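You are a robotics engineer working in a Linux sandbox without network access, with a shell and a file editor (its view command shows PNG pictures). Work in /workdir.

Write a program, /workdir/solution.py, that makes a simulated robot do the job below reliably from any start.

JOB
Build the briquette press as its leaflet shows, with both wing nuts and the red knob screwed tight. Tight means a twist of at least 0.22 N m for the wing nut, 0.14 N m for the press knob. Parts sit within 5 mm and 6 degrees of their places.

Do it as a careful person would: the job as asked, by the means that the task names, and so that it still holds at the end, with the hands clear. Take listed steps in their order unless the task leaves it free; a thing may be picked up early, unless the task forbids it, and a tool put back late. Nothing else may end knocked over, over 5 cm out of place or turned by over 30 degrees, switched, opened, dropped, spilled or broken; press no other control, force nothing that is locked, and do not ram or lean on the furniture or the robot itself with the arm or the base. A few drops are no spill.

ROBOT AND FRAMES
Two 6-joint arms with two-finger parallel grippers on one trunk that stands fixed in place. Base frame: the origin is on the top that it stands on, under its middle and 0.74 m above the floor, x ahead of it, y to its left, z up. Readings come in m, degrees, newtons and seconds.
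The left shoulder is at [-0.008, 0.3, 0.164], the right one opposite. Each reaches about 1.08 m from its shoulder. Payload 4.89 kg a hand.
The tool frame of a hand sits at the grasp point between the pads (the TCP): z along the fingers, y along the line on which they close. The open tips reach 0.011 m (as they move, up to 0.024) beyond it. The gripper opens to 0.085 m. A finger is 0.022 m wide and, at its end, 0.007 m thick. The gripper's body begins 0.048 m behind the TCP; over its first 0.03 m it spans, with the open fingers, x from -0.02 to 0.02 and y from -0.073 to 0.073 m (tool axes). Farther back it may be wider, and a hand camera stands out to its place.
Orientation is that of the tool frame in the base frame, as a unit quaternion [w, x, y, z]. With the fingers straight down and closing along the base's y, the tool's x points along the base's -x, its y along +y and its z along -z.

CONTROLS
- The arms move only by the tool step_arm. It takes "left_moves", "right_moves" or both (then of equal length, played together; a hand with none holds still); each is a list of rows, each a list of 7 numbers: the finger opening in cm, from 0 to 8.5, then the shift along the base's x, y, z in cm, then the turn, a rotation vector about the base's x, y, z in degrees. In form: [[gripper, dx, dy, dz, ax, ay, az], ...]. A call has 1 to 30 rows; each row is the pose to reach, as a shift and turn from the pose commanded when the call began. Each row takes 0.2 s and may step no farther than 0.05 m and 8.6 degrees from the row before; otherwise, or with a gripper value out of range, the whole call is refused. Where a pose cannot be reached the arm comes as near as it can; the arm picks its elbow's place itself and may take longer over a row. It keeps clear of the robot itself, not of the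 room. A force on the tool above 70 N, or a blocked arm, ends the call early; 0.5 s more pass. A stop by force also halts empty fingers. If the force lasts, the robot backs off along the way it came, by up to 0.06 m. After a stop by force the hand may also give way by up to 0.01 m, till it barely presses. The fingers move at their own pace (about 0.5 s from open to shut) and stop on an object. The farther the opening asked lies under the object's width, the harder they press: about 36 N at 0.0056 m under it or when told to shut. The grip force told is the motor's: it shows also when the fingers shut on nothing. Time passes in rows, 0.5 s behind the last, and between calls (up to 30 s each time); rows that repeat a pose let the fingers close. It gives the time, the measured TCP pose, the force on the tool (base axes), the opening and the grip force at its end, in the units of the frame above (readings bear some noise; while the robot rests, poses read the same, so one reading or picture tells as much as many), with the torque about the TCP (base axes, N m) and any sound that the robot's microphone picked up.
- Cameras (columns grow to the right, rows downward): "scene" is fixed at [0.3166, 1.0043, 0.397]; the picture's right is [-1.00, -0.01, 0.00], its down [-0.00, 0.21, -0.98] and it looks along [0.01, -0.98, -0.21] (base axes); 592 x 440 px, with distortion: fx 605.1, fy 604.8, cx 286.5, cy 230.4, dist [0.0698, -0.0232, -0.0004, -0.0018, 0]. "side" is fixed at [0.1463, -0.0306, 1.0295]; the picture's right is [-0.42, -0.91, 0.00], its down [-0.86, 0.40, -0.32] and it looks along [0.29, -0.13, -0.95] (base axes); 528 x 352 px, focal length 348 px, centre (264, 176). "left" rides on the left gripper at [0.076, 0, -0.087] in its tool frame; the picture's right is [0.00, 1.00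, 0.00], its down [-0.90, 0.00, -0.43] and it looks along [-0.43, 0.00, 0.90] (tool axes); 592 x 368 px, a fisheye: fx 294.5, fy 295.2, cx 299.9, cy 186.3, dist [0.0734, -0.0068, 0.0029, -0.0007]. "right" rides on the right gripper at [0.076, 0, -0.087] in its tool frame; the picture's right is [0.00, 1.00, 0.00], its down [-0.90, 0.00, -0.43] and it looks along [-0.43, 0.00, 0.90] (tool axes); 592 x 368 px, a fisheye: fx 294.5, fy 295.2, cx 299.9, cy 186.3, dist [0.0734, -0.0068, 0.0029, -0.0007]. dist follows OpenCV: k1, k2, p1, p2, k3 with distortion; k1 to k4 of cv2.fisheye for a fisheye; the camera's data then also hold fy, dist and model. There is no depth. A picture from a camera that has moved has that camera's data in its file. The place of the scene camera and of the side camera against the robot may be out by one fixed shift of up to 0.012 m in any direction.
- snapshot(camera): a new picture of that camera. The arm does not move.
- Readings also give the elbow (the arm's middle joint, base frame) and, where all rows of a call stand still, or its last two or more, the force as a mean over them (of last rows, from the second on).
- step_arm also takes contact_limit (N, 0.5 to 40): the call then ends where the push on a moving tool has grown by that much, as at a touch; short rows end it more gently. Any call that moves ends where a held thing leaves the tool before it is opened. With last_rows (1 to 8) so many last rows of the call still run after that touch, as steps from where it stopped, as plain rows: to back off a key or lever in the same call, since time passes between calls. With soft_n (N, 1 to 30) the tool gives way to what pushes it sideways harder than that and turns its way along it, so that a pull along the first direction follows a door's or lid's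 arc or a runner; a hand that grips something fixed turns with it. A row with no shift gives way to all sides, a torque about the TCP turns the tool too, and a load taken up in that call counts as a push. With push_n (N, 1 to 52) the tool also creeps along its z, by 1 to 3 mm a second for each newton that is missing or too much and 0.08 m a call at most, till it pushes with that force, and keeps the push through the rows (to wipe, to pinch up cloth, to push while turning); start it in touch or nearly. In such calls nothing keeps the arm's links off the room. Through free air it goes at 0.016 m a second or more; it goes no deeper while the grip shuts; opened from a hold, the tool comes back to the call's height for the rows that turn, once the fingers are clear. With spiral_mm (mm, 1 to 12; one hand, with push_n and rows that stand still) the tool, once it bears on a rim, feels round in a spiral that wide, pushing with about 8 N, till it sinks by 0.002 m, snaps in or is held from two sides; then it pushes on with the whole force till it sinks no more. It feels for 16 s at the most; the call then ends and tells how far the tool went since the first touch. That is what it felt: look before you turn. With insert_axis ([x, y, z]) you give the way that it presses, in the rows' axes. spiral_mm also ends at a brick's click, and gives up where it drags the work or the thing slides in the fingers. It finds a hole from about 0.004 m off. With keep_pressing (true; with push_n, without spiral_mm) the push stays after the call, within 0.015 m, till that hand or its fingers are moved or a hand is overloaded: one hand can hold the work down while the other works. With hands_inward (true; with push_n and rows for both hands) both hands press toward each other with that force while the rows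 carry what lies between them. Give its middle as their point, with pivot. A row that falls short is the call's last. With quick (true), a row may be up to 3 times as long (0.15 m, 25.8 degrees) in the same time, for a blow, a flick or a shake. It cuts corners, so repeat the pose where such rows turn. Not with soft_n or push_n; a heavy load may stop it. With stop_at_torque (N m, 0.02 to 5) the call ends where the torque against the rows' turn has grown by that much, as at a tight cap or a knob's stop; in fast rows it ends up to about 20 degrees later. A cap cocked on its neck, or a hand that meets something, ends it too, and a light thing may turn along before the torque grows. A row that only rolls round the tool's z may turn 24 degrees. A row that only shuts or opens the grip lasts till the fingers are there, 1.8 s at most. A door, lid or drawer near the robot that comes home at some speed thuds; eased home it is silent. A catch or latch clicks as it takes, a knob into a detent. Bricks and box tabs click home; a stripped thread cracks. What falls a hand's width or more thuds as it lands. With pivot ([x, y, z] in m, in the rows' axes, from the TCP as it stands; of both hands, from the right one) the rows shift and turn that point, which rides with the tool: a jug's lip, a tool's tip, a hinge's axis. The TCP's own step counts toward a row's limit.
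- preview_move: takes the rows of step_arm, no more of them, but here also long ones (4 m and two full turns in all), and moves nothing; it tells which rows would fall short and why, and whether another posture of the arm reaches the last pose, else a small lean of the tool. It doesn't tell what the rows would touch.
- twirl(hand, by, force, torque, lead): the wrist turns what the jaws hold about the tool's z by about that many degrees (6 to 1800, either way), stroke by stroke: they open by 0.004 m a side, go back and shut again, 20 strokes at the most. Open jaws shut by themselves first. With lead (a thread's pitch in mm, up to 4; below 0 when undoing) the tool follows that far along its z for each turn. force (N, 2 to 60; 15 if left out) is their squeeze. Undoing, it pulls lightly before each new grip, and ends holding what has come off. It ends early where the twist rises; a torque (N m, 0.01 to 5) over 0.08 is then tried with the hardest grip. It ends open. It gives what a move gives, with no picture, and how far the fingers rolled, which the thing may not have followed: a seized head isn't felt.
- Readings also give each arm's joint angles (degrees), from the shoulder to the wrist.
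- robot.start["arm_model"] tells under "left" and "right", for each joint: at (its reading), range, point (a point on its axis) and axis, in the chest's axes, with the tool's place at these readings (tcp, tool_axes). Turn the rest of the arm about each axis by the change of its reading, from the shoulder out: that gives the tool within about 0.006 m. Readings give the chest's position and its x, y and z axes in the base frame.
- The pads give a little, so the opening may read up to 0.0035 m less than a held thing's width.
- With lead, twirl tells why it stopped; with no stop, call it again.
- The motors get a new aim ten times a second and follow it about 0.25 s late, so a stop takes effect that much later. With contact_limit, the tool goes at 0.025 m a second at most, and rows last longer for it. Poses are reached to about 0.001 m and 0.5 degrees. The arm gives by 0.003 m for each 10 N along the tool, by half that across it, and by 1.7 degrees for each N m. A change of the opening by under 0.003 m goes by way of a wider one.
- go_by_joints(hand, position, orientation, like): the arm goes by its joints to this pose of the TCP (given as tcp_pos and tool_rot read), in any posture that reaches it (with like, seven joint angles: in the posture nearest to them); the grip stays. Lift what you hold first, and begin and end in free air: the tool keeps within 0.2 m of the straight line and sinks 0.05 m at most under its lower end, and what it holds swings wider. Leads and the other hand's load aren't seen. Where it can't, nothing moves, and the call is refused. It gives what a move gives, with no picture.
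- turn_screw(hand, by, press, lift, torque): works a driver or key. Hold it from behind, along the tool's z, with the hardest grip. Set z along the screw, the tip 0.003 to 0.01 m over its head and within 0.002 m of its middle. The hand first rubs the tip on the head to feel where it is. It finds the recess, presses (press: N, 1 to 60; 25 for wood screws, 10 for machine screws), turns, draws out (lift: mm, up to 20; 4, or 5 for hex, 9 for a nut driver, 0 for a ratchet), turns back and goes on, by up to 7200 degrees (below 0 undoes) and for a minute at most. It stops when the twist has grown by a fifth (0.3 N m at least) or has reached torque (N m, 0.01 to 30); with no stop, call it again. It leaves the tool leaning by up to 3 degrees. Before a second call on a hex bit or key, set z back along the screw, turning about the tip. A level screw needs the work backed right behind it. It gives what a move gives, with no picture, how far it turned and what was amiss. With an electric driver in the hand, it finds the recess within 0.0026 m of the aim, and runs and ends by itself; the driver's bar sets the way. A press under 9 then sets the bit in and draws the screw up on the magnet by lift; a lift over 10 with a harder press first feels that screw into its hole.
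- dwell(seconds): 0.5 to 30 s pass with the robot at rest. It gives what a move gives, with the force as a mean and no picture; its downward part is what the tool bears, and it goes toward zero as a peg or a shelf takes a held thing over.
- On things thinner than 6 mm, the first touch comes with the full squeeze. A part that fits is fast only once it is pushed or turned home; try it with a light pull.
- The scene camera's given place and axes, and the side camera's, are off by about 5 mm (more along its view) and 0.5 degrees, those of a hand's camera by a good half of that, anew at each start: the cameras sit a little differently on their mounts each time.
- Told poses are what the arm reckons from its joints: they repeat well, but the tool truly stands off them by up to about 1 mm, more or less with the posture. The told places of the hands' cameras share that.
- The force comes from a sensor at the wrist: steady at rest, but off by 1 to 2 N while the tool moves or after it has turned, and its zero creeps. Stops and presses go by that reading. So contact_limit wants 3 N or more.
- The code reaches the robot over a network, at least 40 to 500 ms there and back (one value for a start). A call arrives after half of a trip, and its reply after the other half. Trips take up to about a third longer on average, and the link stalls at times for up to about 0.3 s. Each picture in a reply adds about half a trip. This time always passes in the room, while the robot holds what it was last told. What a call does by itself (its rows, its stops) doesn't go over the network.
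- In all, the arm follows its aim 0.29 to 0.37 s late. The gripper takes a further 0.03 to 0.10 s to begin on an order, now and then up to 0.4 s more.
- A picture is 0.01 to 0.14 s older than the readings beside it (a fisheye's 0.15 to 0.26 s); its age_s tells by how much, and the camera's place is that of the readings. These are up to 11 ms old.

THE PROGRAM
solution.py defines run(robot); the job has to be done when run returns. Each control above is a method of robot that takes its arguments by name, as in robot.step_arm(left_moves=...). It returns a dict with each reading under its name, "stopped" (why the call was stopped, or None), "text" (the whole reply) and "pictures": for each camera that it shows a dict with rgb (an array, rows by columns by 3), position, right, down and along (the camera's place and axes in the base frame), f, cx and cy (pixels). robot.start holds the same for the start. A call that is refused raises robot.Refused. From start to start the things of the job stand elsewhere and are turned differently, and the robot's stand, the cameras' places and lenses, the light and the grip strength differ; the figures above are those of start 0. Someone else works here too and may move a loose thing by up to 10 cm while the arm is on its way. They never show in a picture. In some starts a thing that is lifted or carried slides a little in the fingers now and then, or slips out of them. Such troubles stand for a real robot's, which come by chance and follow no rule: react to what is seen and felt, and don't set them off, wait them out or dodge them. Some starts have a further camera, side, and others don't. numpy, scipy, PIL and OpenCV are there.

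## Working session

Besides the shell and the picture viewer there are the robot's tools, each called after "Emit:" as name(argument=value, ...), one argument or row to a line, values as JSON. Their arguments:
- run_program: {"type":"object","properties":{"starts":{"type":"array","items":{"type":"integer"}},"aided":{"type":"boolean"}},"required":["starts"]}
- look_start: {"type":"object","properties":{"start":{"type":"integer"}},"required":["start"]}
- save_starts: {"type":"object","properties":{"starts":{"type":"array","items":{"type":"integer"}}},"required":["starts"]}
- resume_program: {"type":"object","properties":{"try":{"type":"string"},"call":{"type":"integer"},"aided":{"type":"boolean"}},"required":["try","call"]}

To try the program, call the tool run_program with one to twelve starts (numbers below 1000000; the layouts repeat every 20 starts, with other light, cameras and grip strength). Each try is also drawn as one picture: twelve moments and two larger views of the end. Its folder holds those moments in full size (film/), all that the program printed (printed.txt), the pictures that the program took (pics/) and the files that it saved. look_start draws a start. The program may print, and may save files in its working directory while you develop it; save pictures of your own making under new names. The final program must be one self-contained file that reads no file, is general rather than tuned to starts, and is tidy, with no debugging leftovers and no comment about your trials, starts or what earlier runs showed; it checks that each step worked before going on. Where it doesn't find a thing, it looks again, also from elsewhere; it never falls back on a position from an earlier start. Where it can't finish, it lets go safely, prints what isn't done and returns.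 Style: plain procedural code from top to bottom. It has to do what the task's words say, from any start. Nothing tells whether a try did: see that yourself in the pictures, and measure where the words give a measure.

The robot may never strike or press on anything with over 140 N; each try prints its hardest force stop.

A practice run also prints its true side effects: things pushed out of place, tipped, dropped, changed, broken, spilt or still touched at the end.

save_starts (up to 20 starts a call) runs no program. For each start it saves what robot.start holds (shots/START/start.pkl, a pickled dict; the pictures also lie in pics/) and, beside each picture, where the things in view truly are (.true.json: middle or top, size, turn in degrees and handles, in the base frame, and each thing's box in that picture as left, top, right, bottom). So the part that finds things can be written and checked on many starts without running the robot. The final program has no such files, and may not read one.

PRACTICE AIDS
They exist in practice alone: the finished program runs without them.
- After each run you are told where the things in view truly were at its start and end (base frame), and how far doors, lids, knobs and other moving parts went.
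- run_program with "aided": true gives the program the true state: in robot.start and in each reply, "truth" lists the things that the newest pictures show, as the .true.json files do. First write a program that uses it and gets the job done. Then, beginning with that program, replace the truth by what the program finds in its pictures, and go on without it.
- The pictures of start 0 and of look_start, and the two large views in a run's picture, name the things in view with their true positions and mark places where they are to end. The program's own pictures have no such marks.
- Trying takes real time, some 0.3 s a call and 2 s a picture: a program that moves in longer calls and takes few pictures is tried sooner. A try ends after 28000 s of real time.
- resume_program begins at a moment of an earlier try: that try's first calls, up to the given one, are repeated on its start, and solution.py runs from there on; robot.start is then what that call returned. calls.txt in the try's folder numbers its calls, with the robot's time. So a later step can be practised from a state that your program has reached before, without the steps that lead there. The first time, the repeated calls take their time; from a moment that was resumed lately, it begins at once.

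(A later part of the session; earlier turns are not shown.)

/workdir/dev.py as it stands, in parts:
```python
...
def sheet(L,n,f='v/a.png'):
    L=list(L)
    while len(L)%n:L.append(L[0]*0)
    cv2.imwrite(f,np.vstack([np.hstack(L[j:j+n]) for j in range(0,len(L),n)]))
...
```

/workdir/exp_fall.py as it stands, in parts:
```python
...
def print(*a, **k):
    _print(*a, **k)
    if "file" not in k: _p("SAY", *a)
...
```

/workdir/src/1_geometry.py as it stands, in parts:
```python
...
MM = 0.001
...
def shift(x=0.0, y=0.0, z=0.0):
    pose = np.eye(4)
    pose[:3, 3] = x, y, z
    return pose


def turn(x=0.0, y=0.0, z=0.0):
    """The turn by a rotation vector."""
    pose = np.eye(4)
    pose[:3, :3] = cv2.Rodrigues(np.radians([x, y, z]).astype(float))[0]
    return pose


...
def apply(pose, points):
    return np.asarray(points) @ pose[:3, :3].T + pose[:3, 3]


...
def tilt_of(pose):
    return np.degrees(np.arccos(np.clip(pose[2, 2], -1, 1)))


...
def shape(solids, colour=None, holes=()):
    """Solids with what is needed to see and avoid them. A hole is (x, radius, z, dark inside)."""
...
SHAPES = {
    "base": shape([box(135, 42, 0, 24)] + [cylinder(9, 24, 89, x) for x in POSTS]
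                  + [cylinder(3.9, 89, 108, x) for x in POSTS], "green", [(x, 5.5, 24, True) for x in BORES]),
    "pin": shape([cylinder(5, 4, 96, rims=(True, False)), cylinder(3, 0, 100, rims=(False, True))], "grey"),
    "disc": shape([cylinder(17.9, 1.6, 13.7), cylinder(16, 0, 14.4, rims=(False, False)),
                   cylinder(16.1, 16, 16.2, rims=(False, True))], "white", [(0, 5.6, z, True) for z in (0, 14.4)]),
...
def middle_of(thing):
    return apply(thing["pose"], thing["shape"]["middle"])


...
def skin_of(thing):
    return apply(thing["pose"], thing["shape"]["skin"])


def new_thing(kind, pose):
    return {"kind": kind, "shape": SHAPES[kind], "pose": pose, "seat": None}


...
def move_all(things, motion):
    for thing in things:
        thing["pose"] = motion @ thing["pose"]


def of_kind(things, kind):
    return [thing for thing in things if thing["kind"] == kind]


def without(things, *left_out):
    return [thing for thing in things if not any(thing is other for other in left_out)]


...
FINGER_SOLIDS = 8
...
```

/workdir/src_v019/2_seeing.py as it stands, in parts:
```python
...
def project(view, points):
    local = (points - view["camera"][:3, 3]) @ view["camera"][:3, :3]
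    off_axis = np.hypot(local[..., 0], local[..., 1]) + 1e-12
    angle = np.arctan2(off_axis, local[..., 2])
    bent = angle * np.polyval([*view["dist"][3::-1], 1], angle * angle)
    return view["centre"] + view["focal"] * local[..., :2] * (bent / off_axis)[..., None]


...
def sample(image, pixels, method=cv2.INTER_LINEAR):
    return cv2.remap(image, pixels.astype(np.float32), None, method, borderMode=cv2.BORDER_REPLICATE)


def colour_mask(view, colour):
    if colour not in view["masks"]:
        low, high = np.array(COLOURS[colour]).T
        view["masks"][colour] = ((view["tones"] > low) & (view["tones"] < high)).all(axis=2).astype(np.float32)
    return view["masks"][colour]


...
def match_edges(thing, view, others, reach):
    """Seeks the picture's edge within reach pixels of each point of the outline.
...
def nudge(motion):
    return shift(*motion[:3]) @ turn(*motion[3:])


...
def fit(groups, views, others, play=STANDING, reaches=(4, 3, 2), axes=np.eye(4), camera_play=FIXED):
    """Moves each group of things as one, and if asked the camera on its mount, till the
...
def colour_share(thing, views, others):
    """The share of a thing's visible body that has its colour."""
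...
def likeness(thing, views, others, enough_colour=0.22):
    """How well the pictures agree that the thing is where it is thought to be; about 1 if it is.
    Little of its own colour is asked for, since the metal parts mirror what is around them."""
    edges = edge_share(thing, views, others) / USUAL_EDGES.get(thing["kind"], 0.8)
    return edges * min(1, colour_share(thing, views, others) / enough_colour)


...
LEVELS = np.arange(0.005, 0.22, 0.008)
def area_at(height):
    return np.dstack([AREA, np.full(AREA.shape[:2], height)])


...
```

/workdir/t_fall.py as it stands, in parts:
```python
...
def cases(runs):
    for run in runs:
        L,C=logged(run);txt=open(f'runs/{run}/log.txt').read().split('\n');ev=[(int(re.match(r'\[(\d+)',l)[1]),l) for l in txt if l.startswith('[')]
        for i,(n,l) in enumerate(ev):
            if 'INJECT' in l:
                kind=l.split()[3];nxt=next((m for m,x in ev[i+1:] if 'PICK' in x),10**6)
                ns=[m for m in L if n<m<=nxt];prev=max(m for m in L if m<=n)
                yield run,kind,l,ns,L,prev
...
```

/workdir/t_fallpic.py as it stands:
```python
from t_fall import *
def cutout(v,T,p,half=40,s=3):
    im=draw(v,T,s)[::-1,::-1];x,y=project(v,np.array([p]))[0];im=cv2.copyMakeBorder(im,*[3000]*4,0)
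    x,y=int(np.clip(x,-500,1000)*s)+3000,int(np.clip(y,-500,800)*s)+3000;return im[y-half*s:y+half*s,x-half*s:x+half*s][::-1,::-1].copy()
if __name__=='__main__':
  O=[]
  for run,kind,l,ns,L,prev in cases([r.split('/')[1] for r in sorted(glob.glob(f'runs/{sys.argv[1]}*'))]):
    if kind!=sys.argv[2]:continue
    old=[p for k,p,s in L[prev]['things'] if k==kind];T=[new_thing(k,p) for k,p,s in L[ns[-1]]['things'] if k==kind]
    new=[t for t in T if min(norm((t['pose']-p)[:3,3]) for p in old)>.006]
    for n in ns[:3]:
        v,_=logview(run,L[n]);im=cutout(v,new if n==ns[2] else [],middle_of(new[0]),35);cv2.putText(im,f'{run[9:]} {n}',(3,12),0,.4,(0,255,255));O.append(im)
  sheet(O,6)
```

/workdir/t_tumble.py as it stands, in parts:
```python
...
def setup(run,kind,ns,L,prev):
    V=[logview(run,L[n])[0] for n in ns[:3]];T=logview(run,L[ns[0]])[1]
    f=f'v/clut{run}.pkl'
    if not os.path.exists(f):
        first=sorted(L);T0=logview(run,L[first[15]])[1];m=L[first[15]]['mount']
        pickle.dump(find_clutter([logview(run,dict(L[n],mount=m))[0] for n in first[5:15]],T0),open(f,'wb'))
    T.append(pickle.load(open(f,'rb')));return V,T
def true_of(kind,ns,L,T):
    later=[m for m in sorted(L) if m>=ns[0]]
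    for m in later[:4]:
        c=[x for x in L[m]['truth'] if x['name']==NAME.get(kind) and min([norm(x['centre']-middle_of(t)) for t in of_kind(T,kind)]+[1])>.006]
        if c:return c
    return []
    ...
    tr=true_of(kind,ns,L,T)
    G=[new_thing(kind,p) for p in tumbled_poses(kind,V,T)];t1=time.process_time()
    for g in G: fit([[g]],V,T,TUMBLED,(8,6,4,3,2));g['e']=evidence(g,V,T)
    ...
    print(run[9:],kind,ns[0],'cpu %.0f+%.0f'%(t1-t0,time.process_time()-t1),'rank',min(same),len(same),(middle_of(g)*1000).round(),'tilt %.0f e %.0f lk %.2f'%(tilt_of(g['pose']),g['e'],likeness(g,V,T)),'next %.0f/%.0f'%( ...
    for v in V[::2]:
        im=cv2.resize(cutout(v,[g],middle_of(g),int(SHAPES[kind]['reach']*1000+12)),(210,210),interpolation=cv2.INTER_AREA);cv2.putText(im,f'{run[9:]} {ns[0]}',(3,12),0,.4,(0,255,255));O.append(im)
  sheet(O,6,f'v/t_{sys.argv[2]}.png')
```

```bash
cd /workdir && cat > t_pinpic.py <<'E'
from t_tumble import *
O=[]
for run,kind,l,ns,L,prev in cases([r.split('/')[1] for r in sorted(glob.glob(f'runs/020*'))]):
    if kind!='pin':continue
    V,T=setup(run,kind,ns,L,prev);tr=[x for x in true_of(kind,ns,L,T) if x['tilt']>10]
    if not tr: continue
    x=tr[-1];print(run,ns[0],[(x['centre'],x['tilt']) for x in tr])
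    for v in V:
        im=cutout(v,[],x['centre'],70,2);im=cv2.resize(im,(210,210));cv2.putText(im,f'{run[9:]} {ns[0]}',(3,12),0,.4,(0,255,255));O.append(im)
    v=dict(V[2],rgb=np.repeat(colour_mask(V[2],'grey')[...,None]*255,3,2).astype(np.uint8));O.append(cv2.resize(cutout(v,[],x['centre'],70,2),(210,210)))
sheet(O,8)
E
python t_pinpic.py
```

```text
020_start40 96 [([0.514, 0.107, 0.04], 90)]
020_start40 112 [([0.514, 0.107, 0.04], 90)]
020_start41 129 [([0.442, -0.063, 0.005], 90)]
020_start41 145 [([0.472, -0.013, 0.037], 99)]
020_start47 107 [([0.503, -0.08, 0.019], 72)]
020_start47 123 [([0.477, 0.072, 0.005], 90), ([0.503, -0.08, 0.019], 72)]
020_start51 109 [([0.43, 0.007, 0.005], 90)]
020_start51 125 [([0.419, -0.029, 0.019], 73)]
020_start58 90 [([0.442, -0.071, 0.005], 90)]
```

View /workdir/v/a.png

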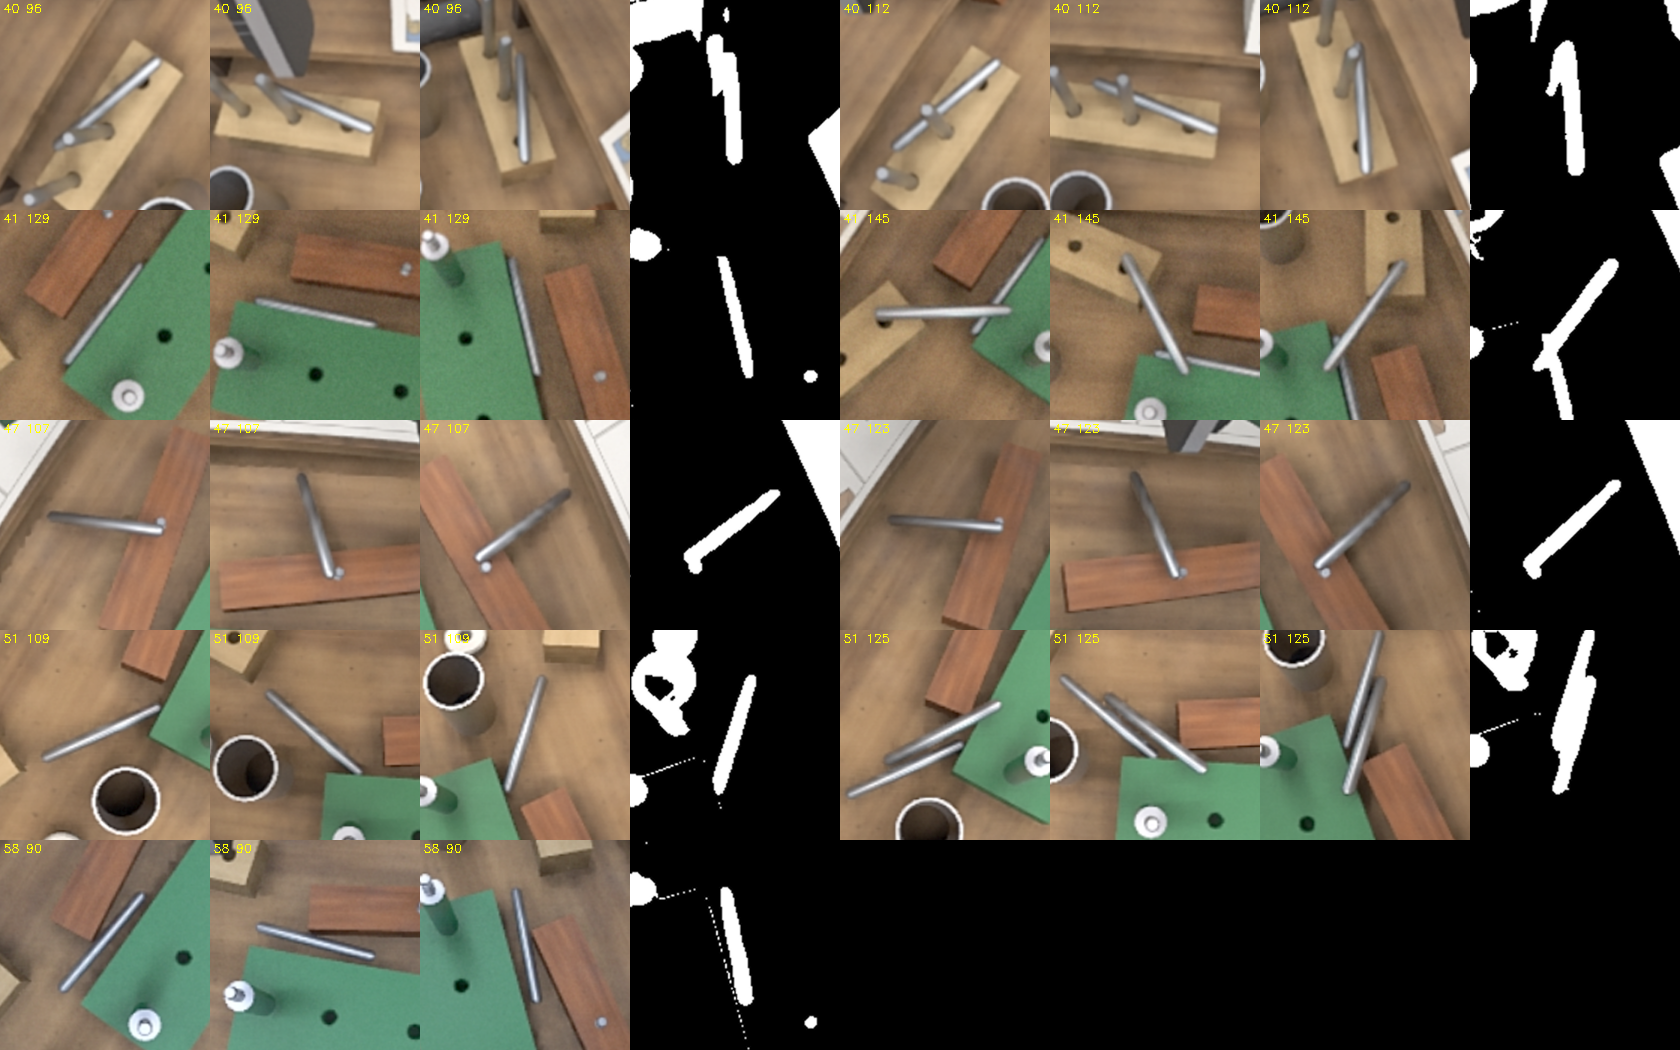

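```bash
cd /workdir && cat > src/8_new.py <<'E'


STANCES = {"pin": [(0, 0), (90, 0)], "disc": [(0, 0), (90, 0)], "pipe": [(0, 0), (90, 0)], "plate": [(0, 0)],
           "nut": [(0, 0), (90, 0), (117, 0)], "plunger": [(0, 0), (90, 0)],
           "bar": [(0, 0), (90, 90), (90, 0), (149, 0), (180, 0)], "knob": [(0, 0), (90, 0), (60, 0), (180, 0)]}
LEVEL = np.array([0.005, 0.005, 0.005, 0, 0, 10])
ASKEW = np.array([0.005, 0.005, 0.005, 10, 10, 10])


def silhouette(view, things):
    """The pixels that these things cover."""
    covered = np.zeros(view["tones"].shape[:2], np.float32)
    for thing in things:
        for solid in thing["shape"]["solids"][:FINGER_SOLIDS]:
            pixels = project(view, apply(thing["pose"], solid["skin"]))
            cv2.fillConvexPoly(covered, cv2.convexHull(pixels.round().astype(np.int32)), 1)
    return covered


def stray_colour(view, colour, things):
    """A picture that is high in small patches of a colour that no known thing accounts for, and
    low where a part of that colour would show if it were there."""
    known = silhouette(view, [thing for thing in things if thing["shape"].get("colour") == colour])
    unknown = view["open"] * (1 - cv2.dilate(known, np.ones((5, 5), np.uint8)))
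    stray = colour_mask(view, colour) * unknown
    against = (unknown - stray) * (1 - 0.6 * silhouette(view, without(things, *of_kind(things, "shelf"))))
    stray = cv2.GaussianBlur(stray - against, (0, 0), 1.5) - cv2.blur(colour_mask(view, colour), (101, 101))
    stray[[0, -1]] = stray[:, [0, -1]] = 0
    return stray


def support(views, strays, points):
    return np.array([sample(stray, project(view, points)) for view, stray in zip(views, strays)])


def likely_spots(views, strays, things, chance):
    spots = np.vstack([area_at(level)[::2, ::2] for level in LEVELS])
    weights = np.maximum(support(views, strays, spots).sum(axis=0).ravel(), 0) ** 4 + 1e-9
    spots = spots.reshape(-1, 3)
    for clutter in of_kind(things, "clutter"):
        weights[cKDTree(skin_of(clutter)[:, :2]).query(spots[:, :2], distance_upper_bound=0.01)[0] < 0.01] *= 0.1
    for shelf in of_kind(things, "shelf"):
        weights[spots[:, 0] > shelf["pose"][0, 3]] *= 0.1
    return spots[chance.choice(len(spots), 600, p=weights / weights.sum())]


def fill_patches(kind, views, strays, poses, play, chance):
    """Shuffles poses of a part about till it covers as much stray colour as it can; gives the best few."""
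    form = SHAPES[kind]
    body = form["core"][chance.choice(len(form["core"]), 60)] - form["middle"]
    breadth = inv(np.cov(body.T))
    scores = np.full(len(poses), -np.inf)
    for size, kept in ((4, 150), (2, 50), (0.7, 8)):
        for _ in range(25):
            steps = size * play * chance.normal(size=(len(poses), 6)) * chance.random((len(poses), 1))
            tried = poses.copy()
            tried[:, :3, :3] = Rotation.from_rotvec(steps[:, 3:], degrees=True).as_matrix() @ poses[:, :3, :3]
            points = body @ tried[:, :3, :3].transpose(0, 2, 1)
            tried[:, :3, 3] += steps[:, :3]
            tried[:, 2, 3] = np.maximum(tried[:, 2, 3], 1.5 * MM - points[..., 2].min(axis=1))
            eyes = np.array([inv(tried) @ view["camera"][:, 3] for view in views])[..., :3]
            areas = np.sqrt((eyes @ breadth * eyes).sum(axis=2)) / norm(eyes, axis=2)
            rated = (areas * support(views, strays, points + tried[:, None, :3, 3]).mean(axis=2)).sum(axis=0)
            better = rated > scores
            poses[better], scores[better] = tried[better], rated[better]
        order = np.argsort(-scores)
        cells = np.c_[poses[:, :3, 3] / 0.012, 3 * poses[:, :3, 2], 3 * poses[:, :3, 0] * (not form["round"])].round()
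        best = order[np.sort(np.unique(cells[order], axis=0, return_index=True)[1])[:kept]]
        poses, scores = poses[best], scores[best]
    return poses @ shift(*-form["middle"])


def evidence(thing, views, others):
    """How much of a thing's outline lies closely on edges, less how much does not."""
    total = 0
    for view in views:
        points, offsets, contrast, _ = match_edges(thing, view, others, 3)
        if len(points):
            _, cells, crowds = np.unique(project(view, points) // 4, axis=0, return_inverse=True, return_counts=True)
            total += (np.clip(contrast / 0.06, 0, 1) * np.exp(-offsets ** 2) - 0.35) @ (1 / crowds[cells.ravel()])
    return total * min(1, colour_share(thing, views, others) / 0.5)


def settle(kind, pose, play, views, things):
    part = new_thing(kind, pose)
    fit([[part]], views, things, play, (7, 5, 3, 2))
    lowest = skin_of(part)[:, 2].min()
    if lowest < 0.004:
        move_all([part], shift(z=-lowest))
        play = play * [1, 1, 0, 0.2, 0.2, 1]
    fit([[part]], views, things, play, (3, 2))
    return evidence(part, views, things), part


def find_fallen(kind, views, things):
    chance = np.random.default_rng(len(views))
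    strays = [stray_colour(view, SHAPES[kind]["colour"], things) for view in views]
    spots = likely_spots(views, strays, things, chance)
    rated = []
    for (roll, spin), play in product(STANCES[kind], (LEVEL, ASKEW)):
        poses = np.array([shift(*spot) @ turn(z=chance.uniform(0, 360)) @ turn(x=roll) @ turn(z=spin) for spot in spots])
        guesses = [settle(kind, pose, play, views, things) for pose in fill_patches(kind, views, strays, poses, play, chance)]
        for _ in range(8):
            part = max(guesses, key=lambda guess: guess[0])[1]
            kick = shift(*middle_of(part)) @ nudge(0.7 * play * chance.normal(size=6)) @ shift(*-middle_of(part))
            guesses.append(settle(kind, kick @ part["pose"], play, views, things))
        rated.append(max(guesses, key=lambda guess: guess[0]))
    return rated
E
python - <<'E'
s=open('t_tumble.py').read();a=s.index("    G=[new_thing");b=s.index("    for v in V[::2]")
s=s[:a]+'''    R=find_fallen(kind,V,T);k=np.argmax([e*(1 if i%2 else 1.2) for i,(e,g) in enumerate(R)]);g=R[k][1];x=min(tr,key=lambda x:norm(x['centre']-middle_of(g)),default=None)
    print(run[9:],kind,ns[0],'cpu %.0f'%(time.process_time()-t0),(middle_of(g)*1000).round(),'lk %.2f tilt %.0f'%(likeness(g,V,T),tilt_of(g['pose'])),x and f"| {x['tilt']} off {norm(x['centre']-middle_of(g))*1000:.0f} |",*['%.0f'%e+('@%.0f'%tilt_of(g['pose']) if i%2 else '') for i,(e,g) in enumerate(R)],flush=True)
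'''+s[b:]
open('t_tumble.py','w').write(s)
E
export OMP_NUM_THREADS=1 OPENBLAS_NUM_THREADS=1; python t_tumble.py 020 knob nut disc > v/o1.txt 2>&1 & python t_tumble.py 020 pin plate bar > v/o2.txt 2>&1; wait; sort -k2,2 -s v/o1.txt v/o2.txt
```

```text
40 bar 80 cpu 15 [546. -77.  15.] lk 1.14 tilt 149 | 149 off 2 | 52 144@32 0 63@80 36 62@112 144 70@145 39 51@78
41 bar 113 cpu 18 [ 479. -132.   16.] lk 1.11 tilt 0 | 0 off 1 | 173 75@12 -3 63@168 33 96@177 52 88@176 105 93@180
44 bar 106 cpu 15 [539. -91.  15.] lk 1.08 tilt 149 | 149 off 2 | 36 88@23 -4 125@95 56 121@95 140 121@95 43 87@157
51 bar 93 cpu 12 [ 438. -135.   15.] lk 1.16 tilt 0 | 0 off 2 | 203 140@2 -24 35@68 50 99@14 67 55@167 107 99@178
58 bar 74 cpu 15 [ 472. -154.   15.] lk 1.17 tilt 0 | 0 off 1 | 147 70@11 -25 72@55 43 107@7 7 83@168 69 62@170
40 disc 127 cpu 5 [271.   2.   8.] lk 1.24 tilt 0 | 0 off 2 | 38 41@10 -2 41@9
41 disc 160 cpu 6 [357. -51.  33.] lk 1.24 tilt 0 | 0 off 2 | 42 41@8 0 40@9
44 disc 153 cpu 6 [319. -85.   8.] lk 1.24 tilt 0 | 0 off 2 | 36 37@9 0 38@11
47 disc 138 cpu 6 [303. -69.  18.] lk 0.97 tilt 53 | 127 off 2 | 14 72@53 0 25@174
51 disc 140 cpu 6 [ 295. -104.   18.] lk 0.77 tilt 89 | 90 off 2 | 0 20@89 11 17@86
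58 disc 121 cpu 7 [345. -77.  34.] lk 1.24 tilt 0 | 0 off 2 | 45 44@9 0 43@8
40 knob 43 cpu 11 [ 414. -355.   19.] lk 1.11 tilt 180 None 6 6@35 2 4@57 3 5@43 41 7@52
41 knob 43 cpu 10 [ 541. -337.   21.] lk 0.72 tilt 90 None 5 14@60 36 35@90 16 37@90 2 35@90
47 knob 43 cpu 11 [ 339. -283.   19.] lk 1.24 tilt 0 None 57 14@91 10 11@70 8 8@84 46 22@144
51 knob 43 cpu 12 [ 420. -299.   19.] lk 1.24 tilt 0 None 52 7@83 1 53@6 11 51@10 35 51@9
58 knob 43 cpu 8 [ 230. -379.   20.] lk 1.07 tilt 180 None 14 9@144 5 6@61 16 9@85 35 8@78
40 nut 64 cpu 7 [ 253. -337.   13.] lk 1.16 tilt 0 None 43 36@4 26 39@3 37 29@16
41 nut 78 cpu 9 [ 198. -303.   13.] lk 1.23 tilt 0 | 0 off 2 | 47 43@3 9 12@139 12 41@3
41 nut 97 cpu 10 [ 387. -287.    9.] lk 1.14 tilt 90 None 4 39@89 35 40@87 22 40@88
44 nut 70 cpu 8 [ 330. -305.   13.] lk 1.10 tilt 0 | 0 off 1 | 39 38@1 6 14@110 15 18@170
44 nut 91 cpu 7 [ 251. -284.    9.] lk 1.13 tilt 94 None 1 39@94 27 36@96 23 38@95
47 nut 58 cpu 8 [ 342. -401.   13.] lk 1.17 tilt 0 None 49 49@2 -2 47@2 -2 47@3
47 nut 76 cpu 7 [ 231. -181.   34.] lk 1.21 tilt 0 | 0 off 1 | 47 35@14 4 8@104 13 18@98
51 nut 58 cpu 8 [ 278. -310.    9.] lk 1.14 tilt 87 None 4 35@87 17 37@87 11 36@88
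51 nut 78 cpu 8 [ 171. -244.    8.] lk 1.14 tilt 117 | 117 off 2 | 2 40@114 18 40@114 40 40@114
58 nut 58 cpu 10 [ 337. -308.   25.] lk 1.08 tilt 0 None 29 29@9 6 28@180 6 33@14
40 pin 96 cpu 5 [508. 104.  40.] lk 0.86 tilt 86 | 90 off 6 | 4 25@91 22 28@86
40 pin 112 cpu 6 [509. 108.  41.] lk 0.81 tilt 90 | 90 off 5 | 3 21@83 24 22@87
41 pin 129 cpu 4 [439. -65.   5.] lk 1.21 tilt 90 | 90 off 4 | 2 7@61 40 40@90
41 pin 145 cpu 5 [554. -55.  74.] lk 1.11 tilt 90 | 99 off 99 | 5 6@58 13 38@90
44 pin 122 cpu 4 [555.  18.  75.] lk 1.35 tilt 90 | 0 off 76 | 2 23@78 43 37@92
44 pin 138 cpu 4 [466. 220.  32.] lk 0.81 tilt 90 | 0 off 114 | 7 16@89 15 15@76
47 pin 107 cpu 5 [506. -81.  22.] lk 1.22 tilt 112 | 72 off 4 | 3 12@69 14 19@112
47 pin 123 cpu 5 [555.  13.  86.] lk 1.03 tilt 90 | 72 off 126 | 3 35@90 22 15@103
51 pin 109 cpu 4 [554.  22.  76.] lk 1.02 tilt 82 | 90 off 144 | 4 9@55 20 36@82
51 pin 125 cpu 6 [414. -28.   5.] lk 1.04 tilt 90 | 73 off 15 | 6 26@99 24 26@92
58 pin 90 cpu 6 [447. -70.   5.] lk 0.93 tilt 90 | 90 off 5 | -2 20@77 27 27@88
58 pin 106 cpu 5 [556. -73.  81.] lk 1.18 tilt 89 | 0 off 131 | 3 41@89 32 35@90
40 plate 202 cpu 5 [ 314. -134.   12.] lk 1.23 tilt 0 | 17 off 2 | 275 285@8
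41 plate 235 cpu 6 [ 388. -133.   94.] lk 1.22 tilt 0 | 0 off 1 | 267 294@5
44 plate 228 cpu 5 [ 291. -144.   19.] lk 1.22 tilt 0 | 5 off 2 | 355 3@152
47 plate 213 cpu 4 [ 298. -137.   13.] lk 1.21 tilt 0 | 15 off 2 | 299 -47@27
51 plate 211 cpu 5 [ 297. -158.   22.] lk 1.24 tilt 12 | 14 off 2 | 185 326@12
58 plate 196 cpu 5 [ 295. -151.    9.] lk 1.24 tilt 0 | 14 off 3 | 270 302@7
```

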